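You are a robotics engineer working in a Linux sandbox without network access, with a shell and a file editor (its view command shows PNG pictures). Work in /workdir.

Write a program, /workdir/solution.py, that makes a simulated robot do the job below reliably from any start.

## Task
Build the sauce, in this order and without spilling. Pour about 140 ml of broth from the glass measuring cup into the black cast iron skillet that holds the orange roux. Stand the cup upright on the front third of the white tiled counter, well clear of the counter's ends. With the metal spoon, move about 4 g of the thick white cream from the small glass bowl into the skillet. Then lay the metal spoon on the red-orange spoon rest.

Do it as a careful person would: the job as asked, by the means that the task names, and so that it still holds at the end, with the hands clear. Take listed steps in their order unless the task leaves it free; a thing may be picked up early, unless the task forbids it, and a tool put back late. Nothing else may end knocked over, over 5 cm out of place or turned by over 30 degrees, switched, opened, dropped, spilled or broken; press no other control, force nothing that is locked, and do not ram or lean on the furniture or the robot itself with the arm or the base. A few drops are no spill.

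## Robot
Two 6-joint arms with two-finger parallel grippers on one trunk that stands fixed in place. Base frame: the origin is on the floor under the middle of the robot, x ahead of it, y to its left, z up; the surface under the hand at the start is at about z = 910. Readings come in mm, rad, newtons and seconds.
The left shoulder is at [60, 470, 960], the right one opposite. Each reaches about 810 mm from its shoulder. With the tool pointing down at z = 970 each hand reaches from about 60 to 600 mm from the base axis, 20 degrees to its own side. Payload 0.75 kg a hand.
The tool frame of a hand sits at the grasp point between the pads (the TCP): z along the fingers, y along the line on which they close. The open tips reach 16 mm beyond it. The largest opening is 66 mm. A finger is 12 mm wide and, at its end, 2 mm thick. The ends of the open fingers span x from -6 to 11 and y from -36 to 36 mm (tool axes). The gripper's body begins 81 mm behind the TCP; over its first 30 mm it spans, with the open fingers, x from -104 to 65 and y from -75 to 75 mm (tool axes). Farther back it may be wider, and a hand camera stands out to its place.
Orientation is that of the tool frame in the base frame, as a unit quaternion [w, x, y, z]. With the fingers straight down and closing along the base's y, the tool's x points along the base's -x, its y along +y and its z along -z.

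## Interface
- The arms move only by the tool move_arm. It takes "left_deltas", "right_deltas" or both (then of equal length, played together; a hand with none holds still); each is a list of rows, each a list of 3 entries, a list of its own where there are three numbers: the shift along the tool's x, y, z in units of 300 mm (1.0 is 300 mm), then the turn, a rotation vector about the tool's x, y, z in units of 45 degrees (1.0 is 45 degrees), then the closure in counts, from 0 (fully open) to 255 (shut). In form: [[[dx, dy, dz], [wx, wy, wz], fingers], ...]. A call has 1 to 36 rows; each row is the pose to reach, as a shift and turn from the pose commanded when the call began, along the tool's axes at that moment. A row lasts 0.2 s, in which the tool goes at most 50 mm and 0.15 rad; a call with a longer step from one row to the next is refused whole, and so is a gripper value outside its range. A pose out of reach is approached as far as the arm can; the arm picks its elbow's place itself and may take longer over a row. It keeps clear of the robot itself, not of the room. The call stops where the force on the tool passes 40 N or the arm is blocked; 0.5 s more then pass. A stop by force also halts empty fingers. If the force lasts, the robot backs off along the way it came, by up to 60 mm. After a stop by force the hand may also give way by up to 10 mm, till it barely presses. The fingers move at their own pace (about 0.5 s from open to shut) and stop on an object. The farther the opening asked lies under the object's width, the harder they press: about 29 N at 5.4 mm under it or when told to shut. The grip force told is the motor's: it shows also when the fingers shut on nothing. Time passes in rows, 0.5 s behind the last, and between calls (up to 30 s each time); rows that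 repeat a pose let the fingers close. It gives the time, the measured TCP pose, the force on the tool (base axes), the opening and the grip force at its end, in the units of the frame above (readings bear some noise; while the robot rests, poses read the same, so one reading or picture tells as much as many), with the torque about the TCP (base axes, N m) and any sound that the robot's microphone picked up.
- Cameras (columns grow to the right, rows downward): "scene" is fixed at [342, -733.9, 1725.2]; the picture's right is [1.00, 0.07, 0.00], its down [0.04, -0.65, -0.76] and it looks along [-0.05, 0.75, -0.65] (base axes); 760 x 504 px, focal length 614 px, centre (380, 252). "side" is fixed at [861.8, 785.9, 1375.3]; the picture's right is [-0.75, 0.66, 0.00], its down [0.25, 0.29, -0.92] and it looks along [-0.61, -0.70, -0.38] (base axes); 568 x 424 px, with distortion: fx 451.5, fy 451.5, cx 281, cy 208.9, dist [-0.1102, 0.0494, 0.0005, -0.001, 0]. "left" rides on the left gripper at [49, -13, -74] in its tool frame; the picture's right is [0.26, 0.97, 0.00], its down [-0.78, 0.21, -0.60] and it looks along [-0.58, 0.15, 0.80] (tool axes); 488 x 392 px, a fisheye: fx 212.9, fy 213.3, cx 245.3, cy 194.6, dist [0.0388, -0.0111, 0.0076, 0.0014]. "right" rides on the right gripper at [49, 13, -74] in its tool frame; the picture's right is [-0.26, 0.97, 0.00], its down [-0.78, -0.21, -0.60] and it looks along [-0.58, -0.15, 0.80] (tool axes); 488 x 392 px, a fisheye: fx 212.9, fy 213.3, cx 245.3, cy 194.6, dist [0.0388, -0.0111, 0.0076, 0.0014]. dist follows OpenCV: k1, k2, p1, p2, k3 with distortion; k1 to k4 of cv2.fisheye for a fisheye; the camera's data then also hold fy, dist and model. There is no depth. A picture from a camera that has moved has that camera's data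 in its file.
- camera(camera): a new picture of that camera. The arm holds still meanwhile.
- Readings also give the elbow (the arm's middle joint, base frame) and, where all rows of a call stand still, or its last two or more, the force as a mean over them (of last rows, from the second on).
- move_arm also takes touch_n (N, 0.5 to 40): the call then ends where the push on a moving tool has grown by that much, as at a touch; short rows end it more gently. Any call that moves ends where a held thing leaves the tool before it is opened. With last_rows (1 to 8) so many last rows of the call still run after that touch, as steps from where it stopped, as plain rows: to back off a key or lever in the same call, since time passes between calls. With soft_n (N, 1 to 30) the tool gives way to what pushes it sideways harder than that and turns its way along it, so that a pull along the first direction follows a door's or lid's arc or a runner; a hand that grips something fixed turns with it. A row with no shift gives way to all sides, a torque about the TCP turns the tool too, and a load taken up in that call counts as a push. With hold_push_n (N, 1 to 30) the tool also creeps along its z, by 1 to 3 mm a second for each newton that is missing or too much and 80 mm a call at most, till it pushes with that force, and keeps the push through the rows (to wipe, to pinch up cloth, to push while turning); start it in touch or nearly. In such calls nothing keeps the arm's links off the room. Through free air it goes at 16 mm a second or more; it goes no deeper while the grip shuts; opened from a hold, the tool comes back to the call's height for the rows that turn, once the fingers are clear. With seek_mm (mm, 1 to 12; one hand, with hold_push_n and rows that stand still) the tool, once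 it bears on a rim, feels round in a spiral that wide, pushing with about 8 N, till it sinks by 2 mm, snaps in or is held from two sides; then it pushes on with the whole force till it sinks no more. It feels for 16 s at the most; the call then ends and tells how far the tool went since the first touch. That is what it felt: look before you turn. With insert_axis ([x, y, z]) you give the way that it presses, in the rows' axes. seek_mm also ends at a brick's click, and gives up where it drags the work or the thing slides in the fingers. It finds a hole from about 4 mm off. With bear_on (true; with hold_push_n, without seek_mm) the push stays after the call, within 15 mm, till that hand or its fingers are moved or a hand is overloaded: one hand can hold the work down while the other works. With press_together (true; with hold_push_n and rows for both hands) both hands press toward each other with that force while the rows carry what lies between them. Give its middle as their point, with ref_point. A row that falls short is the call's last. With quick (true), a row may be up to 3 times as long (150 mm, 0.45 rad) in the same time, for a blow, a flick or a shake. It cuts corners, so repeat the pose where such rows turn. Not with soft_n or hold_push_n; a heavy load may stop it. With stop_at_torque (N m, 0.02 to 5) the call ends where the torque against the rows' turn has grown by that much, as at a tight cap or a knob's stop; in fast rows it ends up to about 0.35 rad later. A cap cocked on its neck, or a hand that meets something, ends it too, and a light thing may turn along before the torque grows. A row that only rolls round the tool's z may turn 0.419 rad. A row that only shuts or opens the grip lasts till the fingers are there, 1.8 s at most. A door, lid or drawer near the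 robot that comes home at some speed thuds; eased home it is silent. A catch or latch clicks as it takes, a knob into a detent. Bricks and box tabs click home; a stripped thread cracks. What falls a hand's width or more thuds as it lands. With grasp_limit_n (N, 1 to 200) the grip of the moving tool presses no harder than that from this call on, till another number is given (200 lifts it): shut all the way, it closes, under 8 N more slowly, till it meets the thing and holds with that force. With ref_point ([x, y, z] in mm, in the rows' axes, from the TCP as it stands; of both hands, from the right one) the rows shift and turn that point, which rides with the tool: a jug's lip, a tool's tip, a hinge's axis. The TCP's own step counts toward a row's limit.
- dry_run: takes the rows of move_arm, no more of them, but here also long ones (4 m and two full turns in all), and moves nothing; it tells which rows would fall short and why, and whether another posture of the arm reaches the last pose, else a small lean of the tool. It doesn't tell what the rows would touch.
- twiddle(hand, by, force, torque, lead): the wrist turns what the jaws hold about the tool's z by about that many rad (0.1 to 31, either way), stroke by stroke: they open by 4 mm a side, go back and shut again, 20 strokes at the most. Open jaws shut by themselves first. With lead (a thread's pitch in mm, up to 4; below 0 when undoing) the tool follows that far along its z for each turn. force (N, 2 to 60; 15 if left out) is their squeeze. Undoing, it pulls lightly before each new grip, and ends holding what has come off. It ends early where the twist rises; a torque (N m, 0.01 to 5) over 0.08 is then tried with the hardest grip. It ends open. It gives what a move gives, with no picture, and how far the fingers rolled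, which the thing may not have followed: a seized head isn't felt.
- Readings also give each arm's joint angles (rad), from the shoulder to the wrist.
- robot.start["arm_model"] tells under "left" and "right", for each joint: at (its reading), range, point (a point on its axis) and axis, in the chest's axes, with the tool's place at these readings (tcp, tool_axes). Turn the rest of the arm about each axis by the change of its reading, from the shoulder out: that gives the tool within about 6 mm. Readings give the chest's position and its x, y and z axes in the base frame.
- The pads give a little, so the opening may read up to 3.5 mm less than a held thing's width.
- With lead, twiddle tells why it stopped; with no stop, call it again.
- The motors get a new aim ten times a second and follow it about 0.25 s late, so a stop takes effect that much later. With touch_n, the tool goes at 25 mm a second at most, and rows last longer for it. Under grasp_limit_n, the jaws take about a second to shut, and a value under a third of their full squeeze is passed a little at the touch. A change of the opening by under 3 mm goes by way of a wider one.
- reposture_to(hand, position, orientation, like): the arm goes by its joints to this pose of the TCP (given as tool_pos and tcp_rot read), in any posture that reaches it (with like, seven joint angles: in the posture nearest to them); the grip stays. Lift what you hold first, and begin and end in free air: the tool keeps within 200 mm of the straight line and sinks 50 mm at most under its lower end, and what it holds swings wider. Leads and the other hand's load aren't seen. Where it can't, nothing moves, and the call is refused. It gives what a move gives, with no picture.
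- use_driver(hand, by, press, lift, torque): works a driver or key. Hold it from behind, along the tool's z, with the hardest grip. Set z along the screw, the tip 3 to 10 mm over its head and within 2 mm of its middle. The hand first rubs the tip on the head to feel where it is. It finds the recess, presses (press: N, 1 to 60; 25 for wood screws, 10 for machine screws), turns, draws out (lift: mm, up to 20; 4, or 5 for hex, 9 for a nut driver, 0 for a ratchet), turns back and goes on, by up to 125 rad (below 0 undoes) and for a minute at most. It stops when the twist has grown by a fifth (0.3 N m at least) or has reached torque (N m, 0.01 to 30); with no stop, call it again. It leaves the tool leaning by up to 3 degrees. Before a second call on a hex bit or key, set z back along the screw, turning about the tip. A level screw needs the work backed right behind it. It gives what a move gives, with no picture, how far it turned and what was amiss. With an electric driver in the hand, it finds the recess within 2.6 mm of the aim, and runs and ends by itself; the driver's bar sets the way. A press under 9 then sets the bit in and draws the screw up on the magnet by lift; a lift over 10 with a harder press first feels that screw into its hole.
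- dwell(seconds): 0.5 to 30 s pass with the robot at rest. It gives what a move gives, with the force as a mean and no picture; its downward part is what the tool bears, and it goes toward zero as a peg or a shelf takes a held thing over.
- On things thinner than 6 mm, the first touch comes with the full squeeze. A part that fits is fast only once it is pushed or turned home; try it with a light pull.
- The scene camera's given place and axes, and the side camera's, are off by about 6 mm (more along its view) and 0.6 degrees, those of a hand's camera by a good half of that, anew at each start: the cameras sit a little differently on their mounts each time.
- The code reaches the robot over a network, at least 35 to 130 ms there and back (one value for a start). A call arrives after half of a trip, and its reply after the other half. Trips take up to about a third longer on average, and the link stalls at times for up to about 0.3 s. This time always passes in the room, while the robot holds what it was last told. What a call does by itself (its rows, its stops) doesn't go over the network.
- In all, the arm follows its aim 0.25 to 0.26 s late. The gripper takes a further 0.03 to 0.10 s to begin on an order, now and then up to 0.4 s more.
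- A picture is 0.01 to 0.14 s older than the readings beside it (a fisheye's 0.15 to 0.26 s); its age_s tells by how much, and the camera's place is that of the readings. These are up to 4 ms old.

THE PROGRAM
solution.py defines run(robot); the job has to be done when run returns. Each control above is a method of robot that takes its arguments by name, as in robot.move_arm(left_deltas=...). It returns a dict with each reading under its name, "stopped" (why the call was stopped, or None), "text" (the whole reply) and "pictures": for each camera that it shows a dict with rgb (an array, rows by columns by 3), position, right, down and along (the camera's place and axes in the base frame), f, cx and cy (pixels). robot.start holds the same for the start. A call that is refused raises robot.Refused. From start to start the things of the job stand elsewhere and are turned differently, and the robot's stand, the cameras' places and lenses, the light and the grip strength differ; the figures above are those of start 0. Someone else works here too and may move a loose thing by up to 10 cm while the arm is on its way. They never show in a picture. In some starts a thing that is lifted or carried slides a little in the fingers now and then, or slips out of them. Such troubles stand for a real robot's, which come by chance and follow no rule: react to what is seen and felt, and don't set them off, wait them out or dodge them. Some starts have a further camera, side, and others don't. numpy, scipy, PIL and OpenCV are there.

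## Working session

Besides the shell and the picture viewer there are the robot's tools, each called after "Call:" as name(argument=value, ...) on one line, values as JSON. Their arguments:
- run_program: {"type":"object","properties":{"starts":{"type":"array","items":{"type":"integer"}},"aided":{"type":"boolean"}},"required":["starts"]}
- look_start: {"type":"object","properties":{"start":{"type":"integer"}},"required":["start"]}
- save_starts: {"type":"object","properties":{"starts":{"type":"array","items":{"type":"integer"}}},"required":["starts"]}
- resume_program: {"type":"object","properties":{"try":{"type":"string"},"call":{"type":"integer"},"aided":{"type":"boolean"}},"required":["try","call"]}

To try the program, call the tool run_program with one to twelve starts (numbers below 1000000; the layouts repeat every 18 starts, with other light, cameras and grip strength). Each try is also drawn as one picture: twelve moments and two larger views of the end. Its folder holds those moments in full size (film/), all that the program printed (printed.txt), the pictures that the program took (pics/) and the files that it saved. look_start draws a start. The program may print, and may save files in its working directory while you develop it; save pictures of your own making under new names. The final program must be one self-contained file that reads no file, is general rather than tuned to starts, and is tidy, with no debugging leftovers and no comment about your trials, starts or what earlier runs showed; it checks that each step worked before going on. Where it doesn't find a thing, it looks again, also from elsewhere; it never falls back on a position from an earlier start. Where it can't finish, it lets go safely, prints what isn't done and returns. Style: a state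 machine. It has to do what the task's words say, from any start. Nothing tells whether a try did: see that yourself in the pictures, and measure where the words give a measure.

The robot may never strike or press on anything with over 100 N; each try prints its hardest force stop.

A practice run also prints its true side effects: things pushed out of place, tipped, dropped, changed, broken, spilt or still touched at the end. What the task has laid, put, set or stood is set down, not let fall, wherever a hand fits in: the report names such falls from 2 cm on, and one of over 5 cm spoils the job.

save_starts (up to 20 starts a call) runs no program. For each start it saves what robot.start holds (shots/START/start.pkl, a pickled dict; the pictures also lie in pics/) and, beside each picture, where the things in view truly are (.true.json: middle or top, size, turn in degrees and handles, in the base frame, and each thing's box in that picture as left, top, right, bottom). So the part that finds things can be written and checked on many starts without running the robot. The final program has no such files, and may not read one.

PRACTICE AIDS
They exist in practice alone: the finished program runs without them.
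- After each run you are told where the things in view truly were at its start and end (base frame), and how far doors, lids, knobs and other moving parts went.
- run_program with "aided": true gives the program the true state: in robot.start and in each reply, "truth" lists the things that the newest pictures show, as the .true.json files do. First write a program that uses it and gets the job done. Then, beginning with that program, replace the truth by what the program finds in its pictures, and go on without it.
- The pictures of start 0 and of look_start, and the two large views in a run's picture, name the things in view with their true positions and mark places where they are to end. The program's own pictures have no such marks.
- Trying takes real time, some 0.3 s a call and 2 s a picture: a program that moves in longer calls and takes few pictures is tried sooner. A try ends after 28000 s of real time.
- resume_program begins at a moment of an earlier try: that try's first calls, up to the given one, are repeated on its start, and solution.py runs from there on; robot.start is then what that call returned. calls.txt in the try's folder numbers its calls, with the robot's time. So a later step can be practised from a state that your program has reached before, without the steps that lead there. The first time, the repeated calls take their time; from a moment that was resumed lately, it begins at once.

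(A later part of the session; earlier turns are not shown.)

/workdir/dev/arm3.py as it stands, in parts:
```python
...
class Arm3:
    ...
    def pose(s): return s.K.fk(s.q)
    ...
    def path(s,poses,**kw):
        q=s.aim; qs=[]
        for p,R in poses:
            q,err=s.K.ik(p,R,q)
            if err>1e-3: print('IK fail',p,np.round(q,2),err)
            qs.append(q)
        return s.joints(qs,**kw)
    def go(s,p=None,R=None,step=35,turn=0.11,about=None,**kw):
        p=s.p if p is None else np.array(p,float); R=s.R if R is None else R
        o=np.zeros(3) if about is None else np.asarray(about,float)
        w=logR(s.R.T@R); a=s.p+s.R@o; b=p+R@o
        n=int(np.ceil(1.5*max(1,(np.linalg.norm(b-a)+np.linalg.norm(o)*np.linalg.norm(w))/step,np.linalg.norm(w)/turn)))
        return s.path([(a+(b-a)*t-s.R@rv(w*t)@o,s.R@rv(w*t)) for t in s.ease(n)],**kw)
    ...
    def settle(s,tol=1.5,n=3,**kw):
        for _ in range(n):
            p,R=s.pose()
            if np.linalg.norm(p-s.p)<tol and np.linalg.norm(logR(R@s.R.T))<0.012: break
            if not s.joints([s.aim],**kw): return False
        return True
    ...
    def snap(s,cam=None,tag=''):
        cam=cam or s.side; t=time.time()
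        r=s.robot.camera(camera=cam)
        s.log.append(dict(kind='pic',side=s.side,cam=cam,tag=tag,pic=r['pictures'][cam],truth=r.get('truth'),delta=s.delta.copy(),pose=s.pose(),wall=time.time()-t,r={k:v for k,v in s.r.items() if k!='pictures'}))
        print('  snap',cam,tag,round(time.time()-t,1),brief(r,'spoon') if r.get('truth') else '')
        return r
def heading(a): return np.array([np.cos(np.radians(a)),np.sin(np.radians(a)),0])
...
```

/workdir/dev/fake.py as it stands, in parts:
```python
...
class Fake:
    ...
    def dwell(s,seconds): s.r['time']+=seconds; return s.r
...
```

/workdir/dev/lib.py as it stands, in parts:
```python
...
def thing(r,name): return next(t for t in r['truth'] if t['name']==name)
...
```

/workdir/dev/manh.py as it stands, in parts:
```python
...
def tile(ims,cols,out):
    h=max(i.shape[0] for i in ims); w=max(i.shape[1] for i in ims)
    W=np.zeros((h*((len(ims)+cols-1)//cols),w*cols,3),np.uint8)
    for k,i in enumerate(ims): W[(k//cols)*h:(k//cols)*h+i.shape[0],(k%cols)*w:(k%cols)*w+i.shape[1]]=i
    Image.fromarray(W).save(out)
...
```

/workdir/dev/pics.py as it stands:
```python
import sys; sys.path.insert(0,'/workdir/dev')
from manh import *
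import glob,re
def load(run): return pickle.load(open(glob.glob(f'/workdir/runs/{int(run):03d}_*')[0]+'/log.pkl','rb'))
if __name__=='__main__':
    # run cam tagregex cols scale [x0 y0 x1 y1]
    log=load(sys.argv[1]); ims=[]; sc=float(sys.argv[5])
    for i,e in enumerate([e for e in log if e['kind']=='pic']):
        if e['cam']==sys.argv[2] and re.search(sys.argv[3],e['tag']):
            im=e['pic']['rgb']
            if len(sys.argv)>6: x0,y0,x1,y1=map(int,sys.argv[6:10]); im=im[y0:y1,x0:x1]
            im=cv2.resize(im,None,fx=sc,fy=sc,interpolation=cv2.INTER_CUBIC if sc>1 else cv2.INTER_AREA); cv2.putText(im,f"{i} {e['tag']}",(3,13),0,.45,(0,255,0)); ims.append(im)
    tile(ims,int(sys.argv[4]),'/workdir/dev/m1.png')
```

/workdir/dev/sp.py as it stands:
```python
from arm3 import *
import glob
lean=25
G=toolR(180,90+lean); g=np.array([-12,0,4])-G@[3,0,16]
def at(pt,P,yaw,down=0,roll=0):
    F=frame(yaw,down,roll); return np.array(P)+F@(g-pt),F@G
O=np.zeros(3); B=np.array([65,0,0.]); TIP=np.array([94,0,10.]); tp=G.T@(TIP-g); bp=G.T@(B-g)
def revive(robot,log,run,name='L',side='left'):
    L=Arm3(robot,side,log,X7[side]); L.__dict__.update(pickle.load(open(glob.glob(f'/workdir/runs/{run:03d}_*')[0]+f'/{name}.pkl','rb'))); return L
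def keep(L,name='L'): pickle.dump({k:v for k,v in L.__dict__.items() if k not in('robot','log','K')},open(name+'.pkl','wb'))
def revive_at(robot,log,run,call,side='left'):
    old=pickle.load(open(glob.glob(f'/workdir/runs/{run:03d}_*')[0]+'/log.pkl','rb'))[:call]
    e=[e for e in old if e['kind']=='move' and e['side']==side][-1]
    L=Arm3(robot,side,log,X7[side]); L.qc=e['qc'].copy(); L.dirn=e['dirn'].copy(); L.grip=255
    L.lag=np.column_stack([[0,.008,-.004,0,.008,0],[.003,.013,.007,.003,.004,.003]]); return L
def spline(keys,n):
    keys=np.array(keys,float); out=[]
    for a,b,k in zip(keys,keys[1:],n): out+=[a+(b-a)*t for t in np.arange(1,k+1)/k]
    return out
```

View /workdir/dev/m1.png

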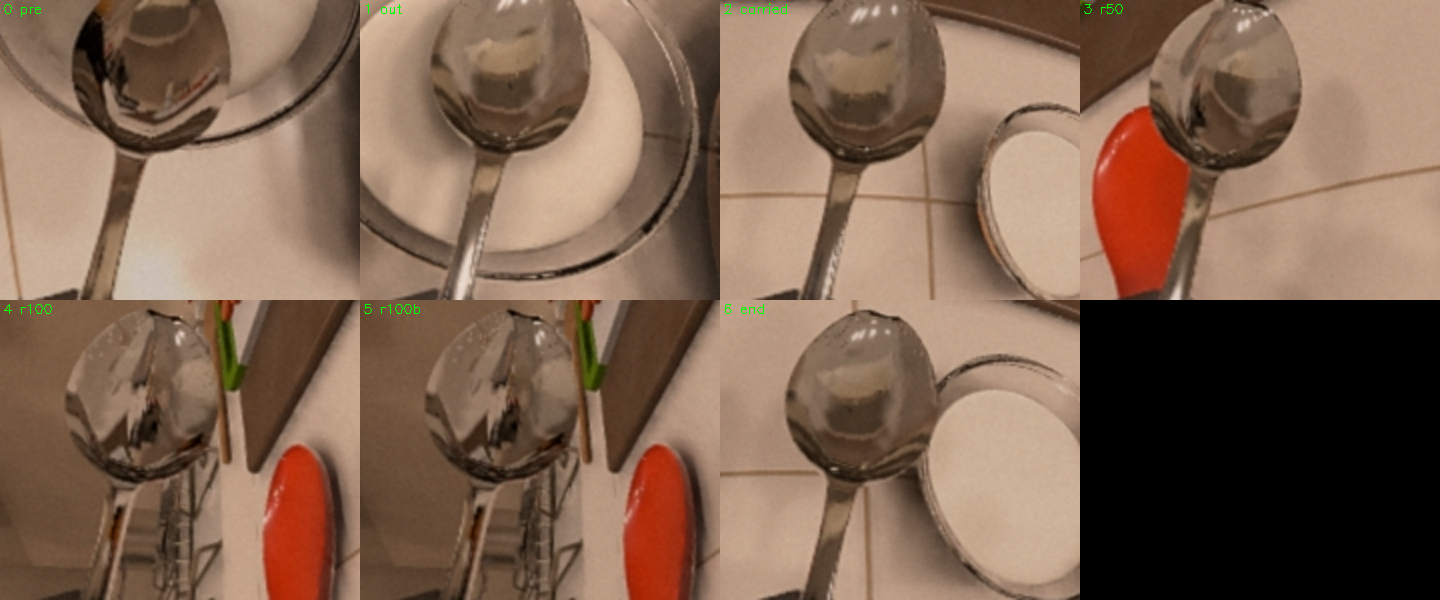

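```bash
cd /workdir; cat > solution.py <<'EOF'
import sys,time,os; sys.path.insert(0,'/workdir/dev')
from sp import *
def run(robot):
    log=[]; t0=time.time()
    try:
        L=revive_at(robot,log,10,11)
        b0=np.array([380,210,910.]); b=b0.copy(); y=-15; d=heading(y); n=heading(y+90)
        T=lambda u,z,dn,v=0,roll=0: at(TIP,b+d*u+n*v+[0,0,z],y,dn,roll)
        def seq(keys,n,**kw):
            L.path([T(*k) for k in spline(keys,n)],quiet=True,**kw); e=log[-1]; s=thing(L.r,'spoon'); bw=thing(L.r,'prep bowl')
            a=np.radians(s['tilt']); c=np.array(s['centre'])-b0
            print(keys[-1],'cost',round(e['wall']/(len(e['rows'])*.2+.5),1),'tip u,z',round(c@d+94*np.cos(a)+np.sin(a),1),round(c[2]-94*np.sin(a)+np.cos(a),1),s['tilt'],bw['centre'],bw['yaw'],L.r['left_width'])
        L.go(*T(15,42,28),about=tp); L.settle()
        s=thing(L.r,'spoon'); p,R=L.pose(); F=R@G.T; off=np.array(s['centre'])-(p+F@([0,0,9]-g)); print('offset',off,s['tilt']); b=b-off
        OUT=(32,58,-4)
        seq([(15,42,28),(20,6,28)],[8],hold=5); L.snap(tag='deep')
        seq([(20,6,28),(28,18,18),(35,30,10),OUT],[4,4,5]); L.snap(tag='deep slow')
        seq([OUT,(15,42,28),(20,15,26)],[5,5],hold=2); L.snap(tag='shallow')
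        seq([(20,15,26),(26,55,20)],[1],quick=True,hold=0); L.snap(tag='shallow quick')
    finally:
        pickle.dump(log,open('log.pkl','wb')); print('wall',time.time()-t0)
EOF
```

```text
(no output)
```

Call:
resume_program(try="runs/010_start7", call=11, aided=true)

```text
start 7: the program ran to its end; ended at 29 s after 10 calls; force stops 0; side effects: dessert spoon is still touched; something was spilt; picture: runs/016_start7/film.png
truly, at the start (base frame, mm): measuring cup middle [370.0, -210.0, 959.0], turned -135.0 degrees; cast iron skillet middle [315.0, -35.0, 935.0], turned -135.0 degrees; front counter top [350.0, -120.0, 910.0], turned -90.0 degrees; spoon middle [365.0, 367.0, 919.0], turned 167.0 degrees; prep bowl middle [380.0, 210.0, 932.0], turned -90.0 degrees; spoon rest middle [360.0, 485.0, 917.0], turned -90.0 degrees; roasted chilli middle [546.0, -441.0, 938.0], turned -52.0 degrees; roasted chilli middle [543.0, -546.0, 938.0], turned 50.0 degrees; roasted chilli middle [616.0, -461.0, 939.0], turned -110.0 degrees; roasted chilli middle [609.0, -575.0, 938.0], turned 125.0 degrees; wooden board middle [615.0, -565.0, 919.0], turned -89.0 degrees; sausage half slice middle [656.0, 362.0, 935.0], turned -178.0 degrees; sausage slice middle [645.0, 427.0, 935.0], turned -23.0 degrees; top drawer middle [455.0, 430.0, 780.0], slid to 0.0 (shut 0.0, open 475.0); shrimp piece middle [670.0, 295.0, 936.0], turned 179.0 degrees; sausage half slice middle [661.0, 406.0, 934.0], turned 100.0 degrees
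truly, at the end (base frame, mm): measuring cup middle [370.0, -210.0, 959.0], turned -135.0 degrees; cast iron skillet middle [315.0, -35.0, 935.0], turned -135.0 degrees; front counter top [350.0, -120.0, 910.0], turned -90.0 degrees; spoon middle [319.0, 227.0, 992.0], turned -15.0 degrees; prep bowl middle [380.0, 210.0, 932.0], turned -90.0 degrees; spoon rest middle [360.0, 485.0, 917.0], turned -90.0 degrees; roasted chilli middle [546.0, -441.0, 938.0], turned -52.0 degrees; top drawer middle [455.0, 430.0, 780.0], slid to 0.0 (shut 0.0, open 475.0); roasted chilli middle [543.0, -546.0, 938.0], turned 50.0 degrees; shrimp piece middle [674.0, 242.0, 935.0], turned -102.0 degrees; shrimp piece middle [670.0, 295.0, 936.0], turned 179.0 degrees; shrimp piece middle [681.0, 219.0, 936.0], turned -61.0 degrees; shrimp piece middle [678.0, 278.0, 935.0], turned 176.0 degrees; sausage half slice middle [656.0, 362.0, 935.0], turned -178.0 degrees; shrimp piece middle [683.0, 261.0, 936.0], turned 176.0 degrees; roasted chilli middle [616.0, -461.0, 939.0], turned -110.0 degrees
truly, parts that move: top drawer slides from 0 (shut) to 475 (open) mm: 0 at the start, 0 to 0 on the way, 0 at the end
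t=17.1 w2 l aim [ 299.3  231.6 1012.6] err [ 0.9  0.8 -1.3] rot [ 0.  -0.1  0.1] dir [ 1 -1  1 -1 -1  1] lag [-5 20 -6  1  7 -4] sag [-2  7  0 -2  3 -1] b [ 3 13  7  3  4  3] F [11.2, -11.2, 3.6] w 7.0 q [ 0.77 -0.03  1.77  0.02  1.45 -2.64] 
t=18.2 w2 l aim [ 299.3  231.6 1012.6] err [ 0.2 -0.7  0. ] rot [ 0.  -0.2 -0.1] dir [ 1 -1 -1 -1  1  1] lag [-2 18  5 -2 -2 -3] sag [ 0  6 -1 -3  3  0] b [ 3 13  6  3  4  3] F [-0.1, 2.3, -8.7] w 7.0 q [ 0.77 -0.03  1.77  0.02  1.45 -2.64] 
offset [-7.08530672 -0.02482062  2.69783461] 28
(20, 6, 28) cost 4.0 tip u,z 18.7 6.8 28 [380.0, 210.0, 932.0] -90.0 7.0
  snap left deep 4.4 {'centre': [317.0, 225.0, 960.0], 'yaw': -15.0, 'tilt': 28, 'foot_top_z': [908.0, 1013.0], 'handles': [[295.0, 231.0, 972.0]]}
(32, 58, -4) cost 4.2 tip u,z 29.4 40.8 5 [380.0, 210.0, 932.0] -90.0 6.8
  snap left deep slow 3.1 {'centre': [318.0, 227.0, 958.0], 'yaw': -15.0, 'tilt': 5, 'foot_top_z': [941.0, 975.0], 'handles': [[293.0, 234.0, 956.0]]}
(20, 15, 26) cost 3.8 tip u,z 21.3 17.2 25 [380.0, 210.0, 932.0] -90.0 7.0
  snap left shallow 5.0 {'centre': [318.0, 227.0, 966.0], 'yaw': -15.0, 'tilt': 25, 'foot_top_z': [917.0, 1014.0], 'handles': [[295.0, 233.0, 977.0]]}
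(26, 55, 20) cost 9.3 tip u,z 25.4 50.8 20 [380.0, 210.0, 932.0] -90.0 7.0
  snap left shallow quick 4.2 {'centre': [319.0, 227.0, 992.0], 'yaw': -15.0, 'tilt': 20, 'foot_top_z': [952.0, 1032.0], 'handles': [[295.0, 233.0, 1001.0]]}
wall 64.67874550819397
```

```bash
cd /workdir; python dev/pics.py 16 left '.' 4 2 200 0 380 150
```

```text
(no output)
```

View /workdir/dev/m1.png

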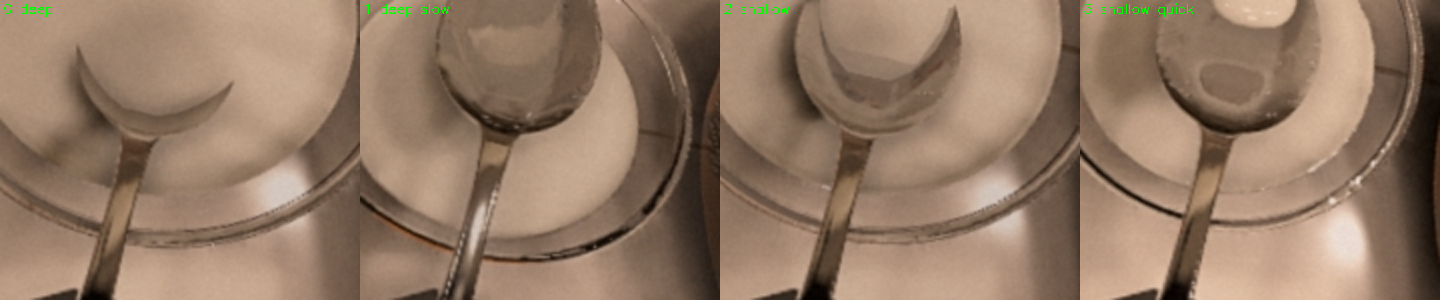

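```bash
cd /workdir; cat > solution.py <<'EOF'
import sys,time,os; sys.path.insert(0,'/workdir/dev')
from sp import *
def run(robot):
    log=[]; t0=time.time(); num=int(os.path.basename(os.getcwd())[:3]); z={17:10,18:15,19:6,20:12}[num]; print('depth',z)
    try:
        L=revive_at(robot,log,10,11)
        b0=np.array([380,210,910.]); b=b0.copy(); y=-15; d=heading(y); n=heading(y+90)
        T=lambda u,z,dn,v=0,roll=0: at(TIP,b+d*u+n*v+[0,0,z],y,dn,roll)
        def seq(keys,n,**kw):
            L.path([T(*k) for k in spline(keys,n)],quiet=True,**kw); e=log[-1]; s=thing(L.r,'spoon'); bw=thing(L.r,'prep bowl')
            a=np.radians(s['tilt']); c=np.array(s['centre'])-b0
            print(keys[-1],'cost',round(e['wall']/(len(e['rows'])*.2+.5),1),'tip u,z',round(c@d+94*np.cos(a)+np.sin(a),1),round(c[2]-94*np.sin(a)+np.cos(a),1),s['tilt'],bw['centre'],bw['yaw'],L.r['left_width'])
        L.go(*T(15,42,30),about=tp); L.settle()
        s=thing(L.r,'spoon'); p,R=L.pose(); F=R@G.T; off=np.array(s['centre'])-(p+F@([0,0,9]-g)); print('offset',off,s['tilt']); b=b-off
        OUT=(28,62,-5)
        seq([(15,42,30),(18,z,30)],[6],hold=2); L.snap(tag='dip')
        seq([(18,z,30),(25,z+26,14),OUT],[1,1],quick=True,hold=1); L.snap(tag='out')
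        robot.dwell(seconds=1.5); L.snap(tag='later')
    finally:
        pickle.dump(log,open('log.pkl','wb')); print('wall',time.time()-t0)
EOF
```

```text
(no output)
```

Call:
resume_program(try="runs/010_start7", call=11, aided=true)

```text
start 7: the program ran to its end; ended at 23 s after 7 calls; force stops 0; side effects: spilled 9 ml or g; dessert spoon is still touched; something was spilt; picture: runs/017_start7/film.png
truly, at the start (base frame, mm): measuring cup middle [370.0, -210.0, 959.0], turned -135.0 degrees; cast iron skillet middle [315.0, -35.0, 935.0], turned -135.0 degrees; front counter top [350.0, -120.0, 910.0], turned -90.0 degrees; spoon middle [365.0, 367.0, 919.0], turned 167.0 degrees; prep bowl middle [380.0, 210.0, 932.0], turned -90.0 degrees; spoon rest middle [360.0, 485.0, 917.0], turned -90.0 degrees; roasted chilli middle [546.0, -441.0, 938.0], turned -52.0 degrees; roasted chilli middle [543.0, -546.0, 938.0], turned 50.0 degrees; roasted chilli middle [616.0, -461.0, 939.0], turned -110.0 degrees; roasted chilli middle [609.0, -575.0, 938.0], turned 125.0 degrees; wooden board middle [615.0, -565.0, 919.0], turned -89.0 degrees; sausage half slice middle [656.0, 362.0, 935.0], turned -178.0 degrees; sausage slice middle [645.0, 427.0, 935.0], turned -23.0 degrees; top drawer middle [455.0, 430.0, 780.0], slid to 0.0 (shut 0.0, open 475.0); shrimp piece middle [670.0, 295.0, 936.0], turned 179.0 degrees; sausage half slice middle [661.0, 406.0, 934.0], turned 100.0 degrees
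truly, at the end (base frame, mm): measuring cup middle [370.0, -210.0, 959.0], turned -135.0 degrees; cast iron skillet middle [315.0, -35.0, 935.0], turned -135.0 degrees; front counter top [350.0, -120.0, 910.0], turned -90.0 degrees; spoon middle [314.0, 229.0, 960.0], turned -15.0 degrees; prep bowl middle [380.0, 210.0, 932.0], turned -90.0 degrees; spoon rest middle [360.0, 485.0, 917.0], turned -90.0 degrees; top drawer middle [455.0, 430.0, 780.0], slid to 0.0 (shut 0.0, open 475.0); roasted chilli middle [546.0, -441.0, 938.0], turned -52.0 degrees; roasted chilli middle [543.0, -546.0, 938.0], turned 50.0 degrees; shrimp piece middle [674.0, 242.0, 935.0], turned -102.0 degrees; shrimp piece middle [670.0, 295.0, 936.0], turned 179.0 degrees; sausage half slice middle [656.0, 362.0, 935.0], turned -178.0 degrees; shrimp piece middle [678.0, 278.0, 935.0], turned 176.0 degrees; shrimp piece middle [681.0, 219.0, 936.0], turned -61.0 degrees; roasted chilli middle [616.0, -461.0, 939.0], turned -110.0 degrees; shrimp piece middle [683.0, 261.0, 936.0], turned 176.0 degrees
truly, parts that move: top drawer slides from 0 (shut) to 475 (open) mm: 0 at the start, 0 to 0 on the way, 0 at the end
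depth 10
t=17.1 w1 l aim [ 301.4  231.1 1016. ] err [0.4 0.3 1.3] rot [-0.1 -0.3 -0.2] dir [ 1  1  1 -1 -1 -1] lag [ -2  -7 -10   0  10   0] sag [ 1  6 -3 -3  6 -2] b [ 3 13  7  3  4  3] F [1.5, -1.7, 6.3] w 7.0 q [ 0.76 -0.01  1.73  0.04  1.49 -2.65] 
offset [-6.87047107  0.41010362  2.45416357] 30
(18, 10, 30) cost 3.9 tip u,z 17.9 9.9 30 [380.0, 210.0, 932.0] -90.0 7.0
  snap left dip 3.2 {'centre': [318.0, 226.0, 966.0], 'yaw': -15.0, 'tilt': 30, 'foot_top_z': [911.0, 1021.0], 'handles': [[296.0, 232.0, 979.0]]}
(28, 62, -5) cost 11.5 tip u,z 26.1 44.4 4 [380.0, 210.0, 932.0] -90.0 7.0
  snap left out 6.2 {'centre': [314.0, 229.0, 960.0], 'yaw': -15.0, 'tilt': 4, 'foot_top_z': [944.0, 976.0], 'handles': [[289.0, 236.0, 958.0]]}
  snap left later 3.4 {'centre': [314.0, 229.0, 960.0], 'yaw': -15.0, 'tilt': 4, 'foot_top_z': [944.0, 976.0], 'handles': [[289.0, 236.0, 958.0]]}
wall 41.98224115371704
```

Call:
resume_program(try="runs/010_start7", call=11, aided=true)

```text
start 7: the program ran to its end; ended at 24 s after 8 calls; force stops 0; side effects: spilled 5 ml or g; dessert spoon is still touched; something was spilt; picture: runs/018_start7/film.png
truly, at the start (base frame, mm): measuring cup middle [370.0, -210.0, 959.0], turned -135.0 degrees; cast iron skillet middle [315.0, -35.0, 935.0], turned -135.0 degrees; front counter top [350.0, -120.0, 910.0], turned -90.0 degrees; spoon middle [365.0, 367.0, 919.0], turned 167.0 degrees; prep bowl middle [380.0, 210.0, 932.0], turned -90.0 degrees; spoon rest middle [360.0, 485.0, 917.0], turned -90.0 degrees; roasted chilli middle [546.0, -441.0, 938.0], turned -52.0 degrees; roasted chilli middle [543.0, -546.0, 938.0], turned 50.0 degrees; roasted chilli middle [616.0, -461.0, 939.0], turned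 -110.0 degrees; roasted chilli middle [609.0, -575.0, 938.0], turned 125.0 degrees; wooden board middle [615.0, -565.0, 919.0], turned -89.0 degrees; sausage half slice middle [656.0, 362.0, 935.0], turned -178.0 degrees; sausage slice middle [645.0, 427.0, 935.0], turned -23.0 degrees; top drawer middle [455.0, 430.0, 780.0], slid to 0.0 (shut 0.0, open 475.0); shrimp piece middle [670.0, 295.0, 936.0], turned 179.0 degrees; sausage half slice middle [661.0, 406.0, 934.0], turned 100.0 degrees
truly, at the end (base frame, mm): measuring cup middle [370.0, -210.0, 959.0], turned -135.0 degrees; cast iron skillet middle [315.0, -35.0, 935.0], turned -135.0 degrees; front counter top [350.0, -120.0, 910.0], turned -90.0 degrees; spoon middle [314.0, 229.0, 961.0], turned -15.0 degrees; prep bowl middle [380.0, 210.0, 932.0], turned -90.0 degrees; spoon rest middle [360.0, 485.0, 917.0], turned -90.0 degrees; top drawer middle [455.0, 430.0, 780.0], slid to 0.0 (shut 0.0, open 475.0); roasted chilli middle [546.0, -441.0, 938.0], turned -52.0 degrees; roasted chilli middle [543.0, -546.0, 938.0], turned 50.0 degrees; shrimp piece middle [674.0, 242.0, 935.0], turned -102.0 degrees; shrimp piece middle [670.0, 295.0, 936.0], turned 179.0 degrees; sausage half slice middle [656.0, 362.0, 935.0], turned -178.0 degrees; shrimp piece middle [678.0, 278.0, 935.0], turned 176.0 degrees; shrimp piece middle [681.0, 219.0, 936.0], turned -61.0 degrees; roasted chilli middle [616.0, -461.0, 939.0], turned -110.0 degrees; shrimp piece middle [683.0, 261.0, 936.0], turned 176.0 degrees
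truly, parts that move: top drawer slides from 0 (shut) to 475 (open) mm: 0 at the start, 0 to 0 on the way, 0 at the end
depth 15
t=17.1 w1 l aim [ 301.4  231.1 1016. ] err [1.2 0.2 1.4] rot [-0.1 -0.3 -0. ] dir [ 1  1  1 -1 -1 -1] lag [ -4  -5 -13   0  11   1] sag [-1  8 -6 -3  7 -2] b [ 3 13  7  3  4  3] F [1.4, -1.9, 6.3] w 7.0 q [ 0.76 -0.01  1.72  0.04  1.49 -2.65] 
t=18.2 w1 l aim [ 301.4  231.1 1016. ] err [-0.6 -0.3 -0.6] rot [-0.2 -0.1 -0. ] dir [ 1  1  1  1 -1  1] lag [-2 -6 -7 -4  5 -4] sag [ 0  8 -2 -2  3 -1] b [ 3 13  7  2  4  3] F [3.2, -0.8, 5.7] w 7.0 q [ 0.76 -0.01  1.73  0.04  1.49 -2.65] 
offset [-6.80632483  0.00931269  2.41343768] 30
(18, 15, 30) cost 5.9 tip u,z 16.7 14.9 30 [380.0, 210.0, 932.0] -90.0 7.0
  snap left dip 3.9 {'centre': [317.0, 227.0, 971.0], 'yaw': -15.0, 'tilt': 30, 'foot_top_z': [916.0, 1026.0], 'handles': [[295.0, 233.0, 984.0]]}
(28, 62, -5) cost 11.6 tip u,z 26.0 43.8 5 [380.0, 210.0, 932.0] -90.0 7.0
  snap left out 4.2 {'centre': [315.0, 229.0, 961.0], 'yaw': -15.0, 'tilt': 5, 'foot_top_z': [944.0, 977.0], 'handles': [[289.0, 235.0, 958.0]]}
  snap left later 3.2 {'centre': [314.0, 229.0, 961.0], 'yaw': -15.0, 'tilt': 5, 'foot_top_z': [944.0, 977.0], 'handles': [[289.0, 235.0, 958.0]]}
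wall 45.37090015411377
```

Call:
resume_program(try="runs/010_start7", call=11, aided=true)

```text
start 7: the program ran to its end; ended at 23 s after 7 calls; force stops 0; side effects: spilled 11 ml or g; dessert spoon is still touched; something was spilt; picture: runs/019_start7/film.png
truly, at the start (base frame, mm): measuring cup middle [370.0, -210.0, 959.0], turned -135.0 degrees; cast iron skillet middle [315.0, -35.0, 935.0], turned -135.0 degrees; front counter top [350.0, -120.0, 910.0], turned -90.0 degrees; spoon middle [365.0, 367.0, 919.0], turned 167.0 degrees; prep bowl middle [380.0, 210.0, 932.0], turned -90.0 degrees; spoon rest middle [360.0, 485.0, 917.0], turned -90.0 degrees; roasted chilli middle [546.0, -441.0, 938.0], turned -52.0 degrees; roasted chilli middle [543.0, -546.0, 938.0], turned 50.0 degrees; roasted chilli middle [616.0, -461.0, 939.0], turned -110.0 degrees; roasted chilli middle [609.0, -575.0, 938.0], turned 125.0 degrees; wooden board middle [615.0, -565.0, 919.0], turned -89.0 degrees; sausage half slice middle [656.0, 362.0, 935.0], turned -178.0 degrees; sausage slice middle [645.0, 427.0, 935.0], turned -23.0 degrees; top drawer middle [455.0, 430.0, 780.0], slid to 0.0 (shut 0.0, open 475.0); shrimp piece middle [670.0, 295.0, 936.0], turned 179.0 degrees; sausage half slice middle [661.0, 406.0, 934.0], turned 100.0 degrees
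truly, at the end (base frame, mm): measuring cup middle [370.0, -210.0, 959.0], turned -135.0 degrees; cast iron skillet middle [315.0, -35.0, 935.0], turned -135.0 degrees; front counter top [350.0, -120.0, 910.0], turned -90.0 degrees; spoon middle [314.0, 229.0, 961.0], turned -15.0 degrees; prep bowl middle [380.0, 210.0, 932.0], turned -90.0 degrees; spoon rest middle [360.0, 485.0, 917.0], turned -90.0 degrees; top drawer middle [455.0, 430.0, 780.0], slid to 0.0 (shut 0.0, open 475.0); roasted chilli middle [546.0, -441.0, 938.0], turned -52.0 degrees; roasted chilli middle [543.0, -546.0, 938.0], turned 50.0 degrees; shrimp piece middle [674.0, 242.0, 935.0], turned -102.0 degrees; shrimp piece middle [670.0, 295.0, 936.0], turned 179.0 degrees; sausage half slice middle [656.0, 362.0, 935.0], turned -178.0 degrees; shrimp piece middle [678.0, 278.0, 935.0], turned 176.0 degrees; shrimp piece middle [681.0, 219.0, 936.0], turned -61.0 degrees; roasted chilli middle [616.0, -461.0, 939.0], turned -110.0 degrees; shrimp piece middle [683.0, 261.0, 936.0], turned 176.0 degrees
truly, parts that move: top drawer slides from 0 (shut) to 475 (open) mm: 0 at the start, 0 to 0 on the way, 0 at the end
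depth 6
t=17.1 w2 l aim [ 301.4  231.1 1016. ] err [0.4 0.3 0.9] rot [-0.1 -0.3 -0.2] dir [ 1  1  1 -1 -1 -1] lag [-2 -7 -9  0  9  0] sag [ 1  6 -2 -3  5 -2] b [ 3 13  7  3  4  3] F [1.5, -1.7, 6.3] w 7.0 q [ 0.76 -0.01  1.73  0.04  1.49 -2.65] 
offset [-6.8718484   0.41090141  1.85423738] 30
(18, 6, 30) cost 4.0 tip u,z 17.6 6.9 30 [380.0, 210.0, 932.0] -90.0 7.0
  snap left dip 3.2 {'centre': [318.0, 227.0, 963.0], 'yaw': -15.0, 'tilt': 30, 'foot_top_z': [908.0, 1019.0], 'handles': [[296.0, 232.0, 976.0]]}
(28, 62, -5) cost 13.3 tip u,z 24.9 42.2 6 [380.0, 210.0, 932.0] -90.0 7.0
  snap left out 7.1 {'centre': [314.0, 229.0, 961.0], 'yaw': -15.0, 'tilt': 6, 'foot_top_z': [942.0, 980.0], 'handles': [[289.0, 235.0, 957.0]]}
  snap left later 3.7 {'centre': [314.0, 229.0, 961.0], 'yaw': -15.0, 'tilt': 6, 'foot_top_z': [942.0, 980.0], 'handles': [[289.0, 235.0, 957.0]]}
wall 45.478806495666504
```

```bash
cd /workdir; cat > dev/multi.py <<'EOF'
from pics import *
# runs(comma) cam regex cols scale box
ims=[]; sc=float(sys.argv[5])
for run in sys.argv[1].split(','):
    for e in load(run):
        if e['kind']=='pic' and e['cam']==sys.argv[2] and re.search(sys.argv[3],e['tag']):
            im=e['pic']['rgb']
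            if len(sys.argv)>6: x0,y0,x1,y1=map(int,sys.argv[6:10]); im=im[y0:y1,x0:x1]
            im=cv2.resize(im,None,fx=sc,fy=sc,interpolation=cv2.INTER_CUBIC if sc>1 else cv2.INTER_AREA); cv2.putText(im,f"{run} {e['tag']}",(3,13),0,.45,(0,255,0)); ims.append(im)
tile(ims,int(sys.argv[4]),'/workdir/dev/m1.png')
EOF
python dev/multi.py 17,18,19 left . 3 2.2 200 0 380 130
```

```text
(no output)
```

View /workdir/dev/m1.png

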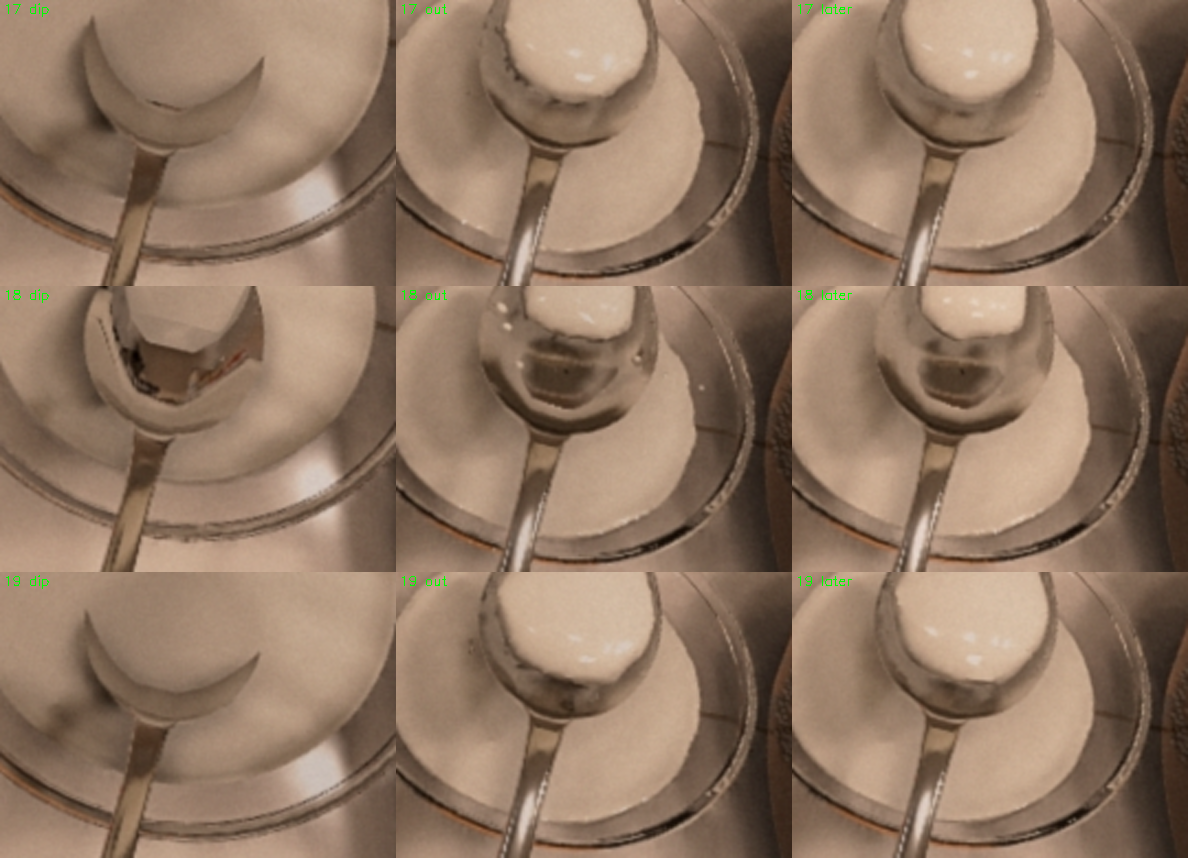

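```bash
cd /workdir; cat > /tmp/a.py <<'EOF'
import sys; sys.path.insert(0,'/workdir/dev')
from sp import *
K=Kin(START,'left'); q0=np.array([ 0.95,-0.24,2.21,-0.4,0.84,-2.24])
for sk in([362,12],[412,-138],[362,62]):
  sk=np.array(sk+[910.]); a=np.degrees(np.arctan2(sk[1]-470,sk[0]-60)); w=sk-heading(a)*45
  for rel in(-15,0,15,30,45,60):
    o=[]
    for dn in(0,15,30):
      for sg in(1,-1):
        q,e=K.ik(*at(B,w+[0,0,110],a+rel,0,0),q0 if rel>0 else q0*[1,1,1,-1,1,-1]); ok=-1
        for r in range(0,140,5):
            q,e=K.ik(*at(B,w+[0,0,110],a+rel,dn*min(1,r/40),sg*r),q)
            if e>1e-3: break
            ok=r
        o.append(ok)
    print(sk,round(a),rel,o)
EOF
python /tmp/a.py
cat > solution.py <<'EOF'
import sys,time,os; sys.path.insert(0,'/workdir/dev')
from sp import *
def run(robot):
    log=[]; t0=time.time()
    try:
        L=revive_at(robot,log,18,99)
        b=np.array([387,210,908.]); y=-15; d=heading(y)
        L.go(*at(TIP,b+d*28+[0,0,95],y,-14),about=tp,hold=5,step=25); L.snap(tag='tipup')
        sk=np.array([362,12,910.]); a=-57; w=sk-heading(a)*40
        L.go(*at(B,w+[0,0,110],a+20,-8),about=bp,step=40); L.snap(tag='carried')
        for r in(35,60,90):
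            L.go(*at(B,w+[0,0,115],a+20,5,r),about=bp,turn=.14,hold=4); L.snap(tag=f'r{r}')
        robot.dwell(seconds=2); L.snap(tag='r90 later')
        L.go(*at(B,w+[0,0,110],a+20,-5),about=bp,turn=.14); L.snap(tag='end')
    finally:
        pickle.dump(log,open('log.pkl','wb')); print('wall',time.time()-t0)
EOF
cat runs/018_start7/calls.txt
```

```text
[362.  12. 910.] -57 -15 [20, 130, 35, 135, 75, 35]
[362.  12. 910.] -57 0 [-1, -1, -1, -1, -1, -1]
[362.  12. 910.] -57 15 [130, 20, 135, 35, 35, 75]
[362.  12. 910.] -57 30 [105, 40, 110, 55, 35, 80]
[362.  12. 910.] -57 45 [55, 50, 40, 65, 25, 80]
[362.  12. 910.] -57 60 [30, 135, 25, 135, 20, 75]
[ 412. -138.  910.] -60 -15 [30, 90, 60, 15, 20, 10]
[ 412. -138.  910.] -60 0 [-1, -1, -1, -1, -1, -1]
[ 412. -138.  910.] -60 15 [90, 30, 15, 60, 10, 20]
[ 412. -138.  910.] -60 30 [15, 45, 5, 65, 5, 90]
[ 412. -138.  910.] -60 45 [-1, -1, -1, -1, -1, -1]
[ 412. -138.  910.] -60 60 [-1, -1, -1, -1, -1, -1]
[362.  62. 910.] -53 -15 [20, 125, 30, 135, 70, 55]
[362.  62. 910.] -53 0 [-1, -1, -1, -1, -1, -1]
[362.  62. 910.] -53 15 [125, 20, 135, 30, 55, 70]
[362.  62. 910.] -53 30 [100, 40, 135, 55, 70, 80]
[362.  62. 910.] -53 45 [65, 55, 50, 65, 30, 80]
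[362.  62. 910.] -53 60 [40, 135, 30, 130, 25, 75]
1 1.8 s move_arm
2 1.9 s camera
3 3.3 s move_arm
4 4.3 s move_arm
5 6.2 s move_arm
6 7.8 s move_arm
7 9.9 s move_arm
8 10.0 s camera
9 13.9 s move_arm
10 14.9 s move_arm
11 15.9 s move_arm
12 17.1 s move_arm
13 18.2 s move_arm
14 20.4 s move_arm
15 20.5 s camera
16 21.7 s move_arm
17 21.8 s camera
18 23.9 s dwell
19 24.0 s camera
```

Call:
resume_program(try="runs/018_start7", call=19, aided=true)

```text
start 7: the program ran to its end; ended at 44 s after 14 calls; force stops 0; side effects: dessert spoon is still touched; picture: runs/020_start7/film.png
truly, at the start (base frame, mm): measuring cup middle [370.0, -210.0, 959.0], turned -135.0 degrees; cast iron skillet middle [315.0, -35.0, 935.0], turned -135.0 degrees; front counter top [350.0, -120.0, 910.0], turned -90.0 degrees; spoon middle [365.0, 367.0, 919.0], turned 167.0 degrees; prep bowl middle [380.0, 210.0, 932.0], turned -90.0 degrees; spoon rest middle [360.0, 485.0, 917.0], turned -90.0 degrees; roasted chilli middle [546.0, -441.0, 938.0], turned -52.0 degrees; roasted chilli middle [543.0, -546.0, 938.0], turned 50.0 degrees; roasted chilli middle [616.0, -461.0, 939.0], turned -110.0 degrees; roasted chilli middle [609.0, -575.0, 938.0], turned 125.0 degrees; wooden board middle [615.0, -565.0, 919.0], turned -89.0 degrees; sausage half slice middle [656.0, 362.0, 935.0], turned -178.0 degrees; sausage slice middle [645.0, 427.0, 935.0], turned -23.0 degrees; top drawer middle [455.0, 430.0, 780.0], slid to 0.0 (shut 0.0, open 475.0); shrimp piece middle [670.0, 295.0, 936.0], turned 179.0 degrees; sausage half slice middle [661.0, 406.0, 934.0], turned 100.0 degrees
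truly, at the end (base frame, mm): measuring cup middle [370.0, -210.0, 959.0], turned -135.0 degrees; cast iron skillet middle [315.0, -35.0, 935.0], turned -135.0 degrees; front counter top [350.0, -120.0, 910.0], turned -90.0 degrees; spoon middle [279.0, 87.0, 1020.0], turned -37.0 degrees; prep bowl middle [380.0, 210.0, 932.0], turned -90.0 degrees; spoon rest middle [360.0, 485.0, 917.0], turned -90.0 degrees; roasted chilli middle [546.0, -441.0, 938.0], turned -52.0 degrees; roasted chilli middle [543.0, -546.0, 938.0], turned 50.0 degrees; roasted chilli middle [616.0, -461.0, 939.0], turned -110.0 degrees; roasted chilli middle [609.0, -575.0, 938.0], turned 125.0 degrees; wooden board middle [615.0, -565.0, 919.0], turned -89.0 degrees; shrimp piece middle [681.0, 219.0, 936.0], turned -61.0 degrees; shrimp piece middle [674.0, 242.0, 935.0], turned -102.0 degrees; roasted chilli middle [684.0, -439.0, 936.0], turned -78.0 degrees; roasted chilli middle [678.0, -562.0, 937.0], turned 68.0 degrees
truly, parts that move: top drawer slides from 0 (shut) to 475 (open) mm: 0 at the start, 0 to 0 on the way, 0 at the end
.1] err [-1.8 -0.3 -0.4] rot [-0.  -0.2  0.1] dir [ 1 -1  1 -1 -1  1] lag [ 7 17 -5 -9 15 16] sag [  9   5   1 -11  10  17] b [ 2 13  7  2  4  2] F [6.3, -10.0, 0.6] w 7.0 q [ 1.04 -0.31  2.32 -0.72  0.74 -1.91] 
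  snap left tipup 5.0 {'centre': [315.0, 227.0, 978.0], 'yaw': -15.0, 'tilt': 14, 'foot_top_z': [947.0, 1010.0], 'handles': [[291.0, 234.0, 972.0]]}
t=28.9 w5 l aim [ 269.9   98.5 1025. ] err [ 3.7 -0.3 -0.7] rot [ 0.2 -0.1 -0. ] dir [ 1  1 -1  1  1 -1] lag [-2  1  0 -9  6  7] sag [ 1 13 -5 -8 10  7] b [ 2 12  6  2  4  1] F [-3.1, 12.2, -5.7] w 7.0 q [ 1.18 -0.06  1.87 -0.38  0.86 -2.43] 
  snap left carried 3.7 {'centre': [283.0, 87.0, 1018.0], 'yaw': -37.0, 'tilt': 8, 'foot_top_z': [997.0, 1040.0], 'handles': [[262.0, 102.0, 1014.0]]}
t=31.8 w7 l aim [ 266.4   88.8 1046.6] err [-1.5 -0.9 -0.7] rot [-0.1  0.  -0.3] dir [ 1  1 -1 -1  1 -1] lag [ 3  2  3 -5  2  8] sag [ 5 13 -3 -7  7  7] b [ 2 12  6  2  4  1] F [-1.9, 16.0, -6.4] w 7.0 q [ 1.37  0.25  1.44 -0.68  1.55 -2.54] 
  snap left r35 5.1 {'centre': [276.0, 81.0, 1037.0], 'yaw': -37.0, 'tilt': 35, 'foot_top_z': [1010.0, 1064.0], 'handles': [[255.0, 97.0, 1039.0]]}
t=34.3 w6 l aim [ 263.    85.  1041.1] err [0.9 0.8 0.7] rot [-0.1  0.4 -0.2] dir [ 1  1 -1 -1  1 -1] lag [ 0 -3  6 -1 -3  2] sag [ 2  9 -1 -3  2  2] b [ 2 12  6  2  4  1] F [-0.3, 9.2, 0.4] w 7.0 q [ 1.47  0.41  1.4  -0.97  1.75 -2.6 ] 
  snap left r60 3.8 {'centre': [276.0, 80.0, 1035.0], 'yaw': -37.0, 'tilt': 60, 'foot_top_z': [1004.0, 1065.0], 'handles': [[255.0, 96.0, 1037.0]]}
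t=37.0 w66 l aim [ 261.    83.6 1032.5] err [0.8 0.3 0.1] rot [-0.   0.2  0.1] dir [ 1  1  1 -1  1 -1] lag [-2 -2 -6  1 -4  0] sag [ 1 10  0 -2  1 -1] b [ 2 12  6  2  4  1] F [1.8, -0.7, 3.5] w 7.0 q [ 1.52  0.58  1.47 -1.32  1.94 -2.69] 
  snap left r90 9.1 {'centre': [275.0, 79.0, 1029.0], 'yaw': -37.0, 'tilt': 90, 'foot_top_z': [1001.0, 1057.0], 'handles': [[254.0, 95.0, 1031.0]]}
  snap left r90 later 2.6 {'centre': [274.0, 79.0, 1029.0], 'yaw': -37.0, 'tilt': 90, 'foot_top_z': [1000.0, 1057.0], 'handles': [[254.0, 95.0, 1031.0]]}
t=44.0 w8 l aim [ 270.2   98.3 1029.7] err [-0.2 -0.6 -2.2] rot [ 0.7 -0.2  0.2] dir [-1 -1  1  1 -1 -1] lag [  9  28  -9 -16  12  10] sag [  6  15  -3 -12   7   9] b [ 3 12  6  3  5  1] F [5.2, -15.0, 3.6] w 7.0 q [ 1.18 -0.04  1.82 -0.33  0.94 -2.47] 
  snap left end 7.6 {'centre': [279.0, 87.0, 1020.0], 'yaw': -37.0, 'tilt': 4, 'foot_top_z': [1004.0, 1037.0], 'handles': [[258.0, 102.0, 1018.0]]}
wall 166.82506775856018
```

```bash
cd /workdir; python dev/multi.py 20 left . 4 1.5 160 0 400 200
```

```text
(no output)
```

View /workdir/dev/m1.png

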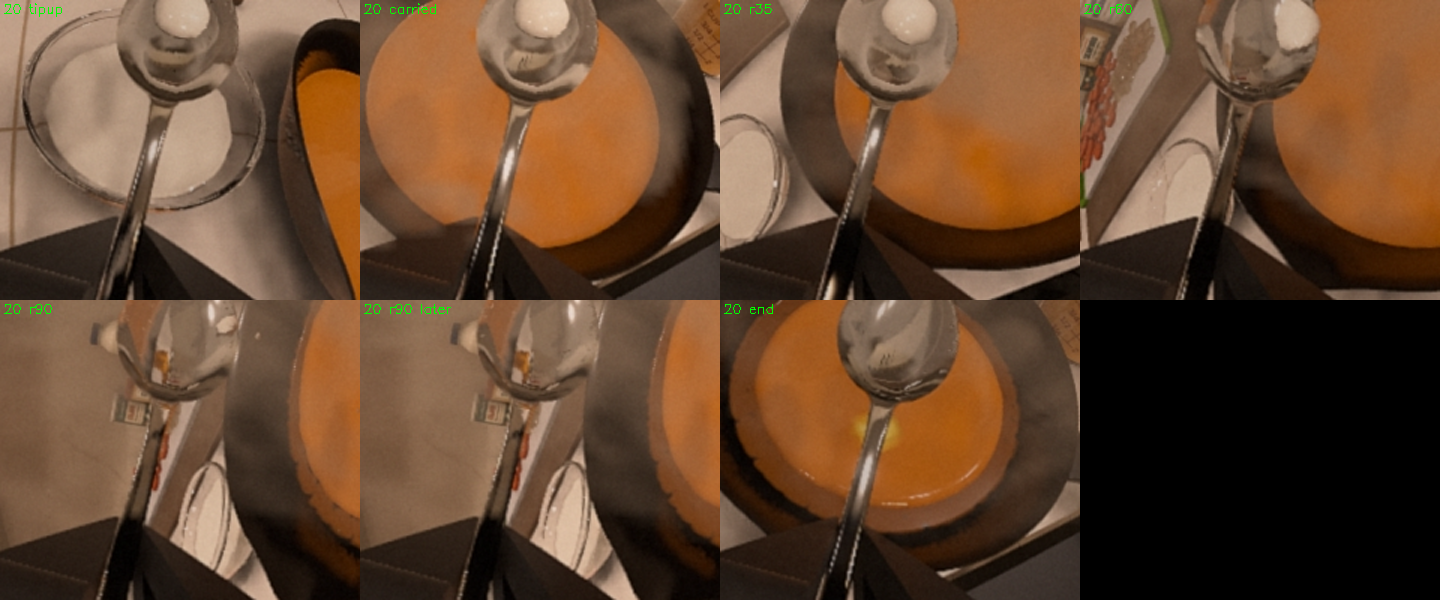

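```bash
cd /workdir; cat runs/020_start7/calls.txt | tail -16; cat > solution.py <<'EOF'
def run(robot):
    robot.dwell(seconds=0.5)
EOF
```

```text
18 23.9 s dwell
19 24.0 s camera
20 26.4 s move_arm
21 26.5 s camera
22 28.9 s move_arm
23 29.0 s camera
24 31.8 s move_arm
25 31.9 s camera
26 34.3 s move_arm
27 34.4 s camera
28 37.0 s move_arm
29 37.0 s camera
30 39.6 s dwell
31 39.7 s camera
32 44.0 s move_arm
33 44.0 s camera
```

Call:
resume_program(try="runs/020_start7", call=23)

```text
start 7: the program ran to its end; ended at 30 s after 1 calls; force stops 0; side effects: dessert spoon is still touched; something was spilt; picture: runs/021_start7/film.png
truly, at the start (base frame, mm): measuring cup middle [370.0, -210.0, 959.0], turned -135.0 degrees; cast iron skillet middle [315.0, -35.0, 935.0], turned -135.0 degrees; front counter top [350.0, -120.0, 910.0], turned -90.0 degrees; spoon middle [365.0, 367.0, 919.0], turned 167.0 degrees; prep bowl middle [380.0, 210.0, 932.0], turned -90.0 degrees; spoon rest middle [360.0, 485.0, 917.0], turned -90.0 degrees; roasted chilli middle [546.0, -441.0, 938.0], turned -52.0 degrees; roasted chilli middle [543.0, -546.0, 938.0], turned 50.0 degrees; roasted chilli middle [616.0, -461.0, 939.0], turned -110.0 degrees; roasted chilli middle [609.0, -575.0, 938.0], turned 125.0 degrees; wooden board middle [615.0, -565.0, 919.0], turned -89.0 degrees; sausage half slice middle [656.0, 362.0, 935.0], turned -178.0 degrees; sausage slice middle [645.0, 427.0, 935.0], turned -23.0 degrees; top drawer middle [455.0, 430.0, 780.0], slid to 0.0 (shut 0.0, open 475.0); shrimp piece middle [670.0, 295.0, 936.0], turned 179.0 degrees; sausage half slice middle [661.0, 406.0, 934.0], turned 100.0 degrees
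truly, at the end (base frame, mm): measuring cup middle [370.0, -210.0, 959.0], turned -135.0 degrees; cast iron skillet middle [315.0, -35.0, 935.0], turned -135.0 degrees; front counter top [350.0, -120.0, 910.0], turned -90.0 degrees; spoon middle [283.0, 87.0, 1018.0], turned -37.0 degrees; prep bowl middle [380.0, 210.0, 932.0], turned -90.0 degrees; spoon rest middle [360.0, 485.0, 917.0], turned -90.0 degrees; roasted chilli middle [546.0, -441.0, 938.0], turned -52.0 degrees; roasted chilli middle [543.0, -546.0, 938.0], turned 50.0 degrees; roasted chilli middle [616.0, -461.0, 939.0], turned -110.0 degrees; roasted chilli middle [609.0, -575.0, 938.0], turned 125.0 degrees; wooden board middle [615.0, -565.0, 919.0], turned -89.0 degrees; shrimp piece middle [681.0, 219.0, 936.0], turned -61.0 degrees; shrimp piece middle [674.0, 242.0, 935.0], turned -102.0 degrees; roasted chilli middle [684.0, -439.0, 936.0], turned -78.0 degrees; roasted chilli middle [678.0, -562.0, 937.0], turned 68.0 degrees; shrimp piece middle [686.0, 243.0, 945.0], turned -121.0 degrees
truly, parts that move: top drawer slides from 0 (shut) to 475 (open) mm: 0 at the start, 0 to 0 on the way, 0 at the end
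```

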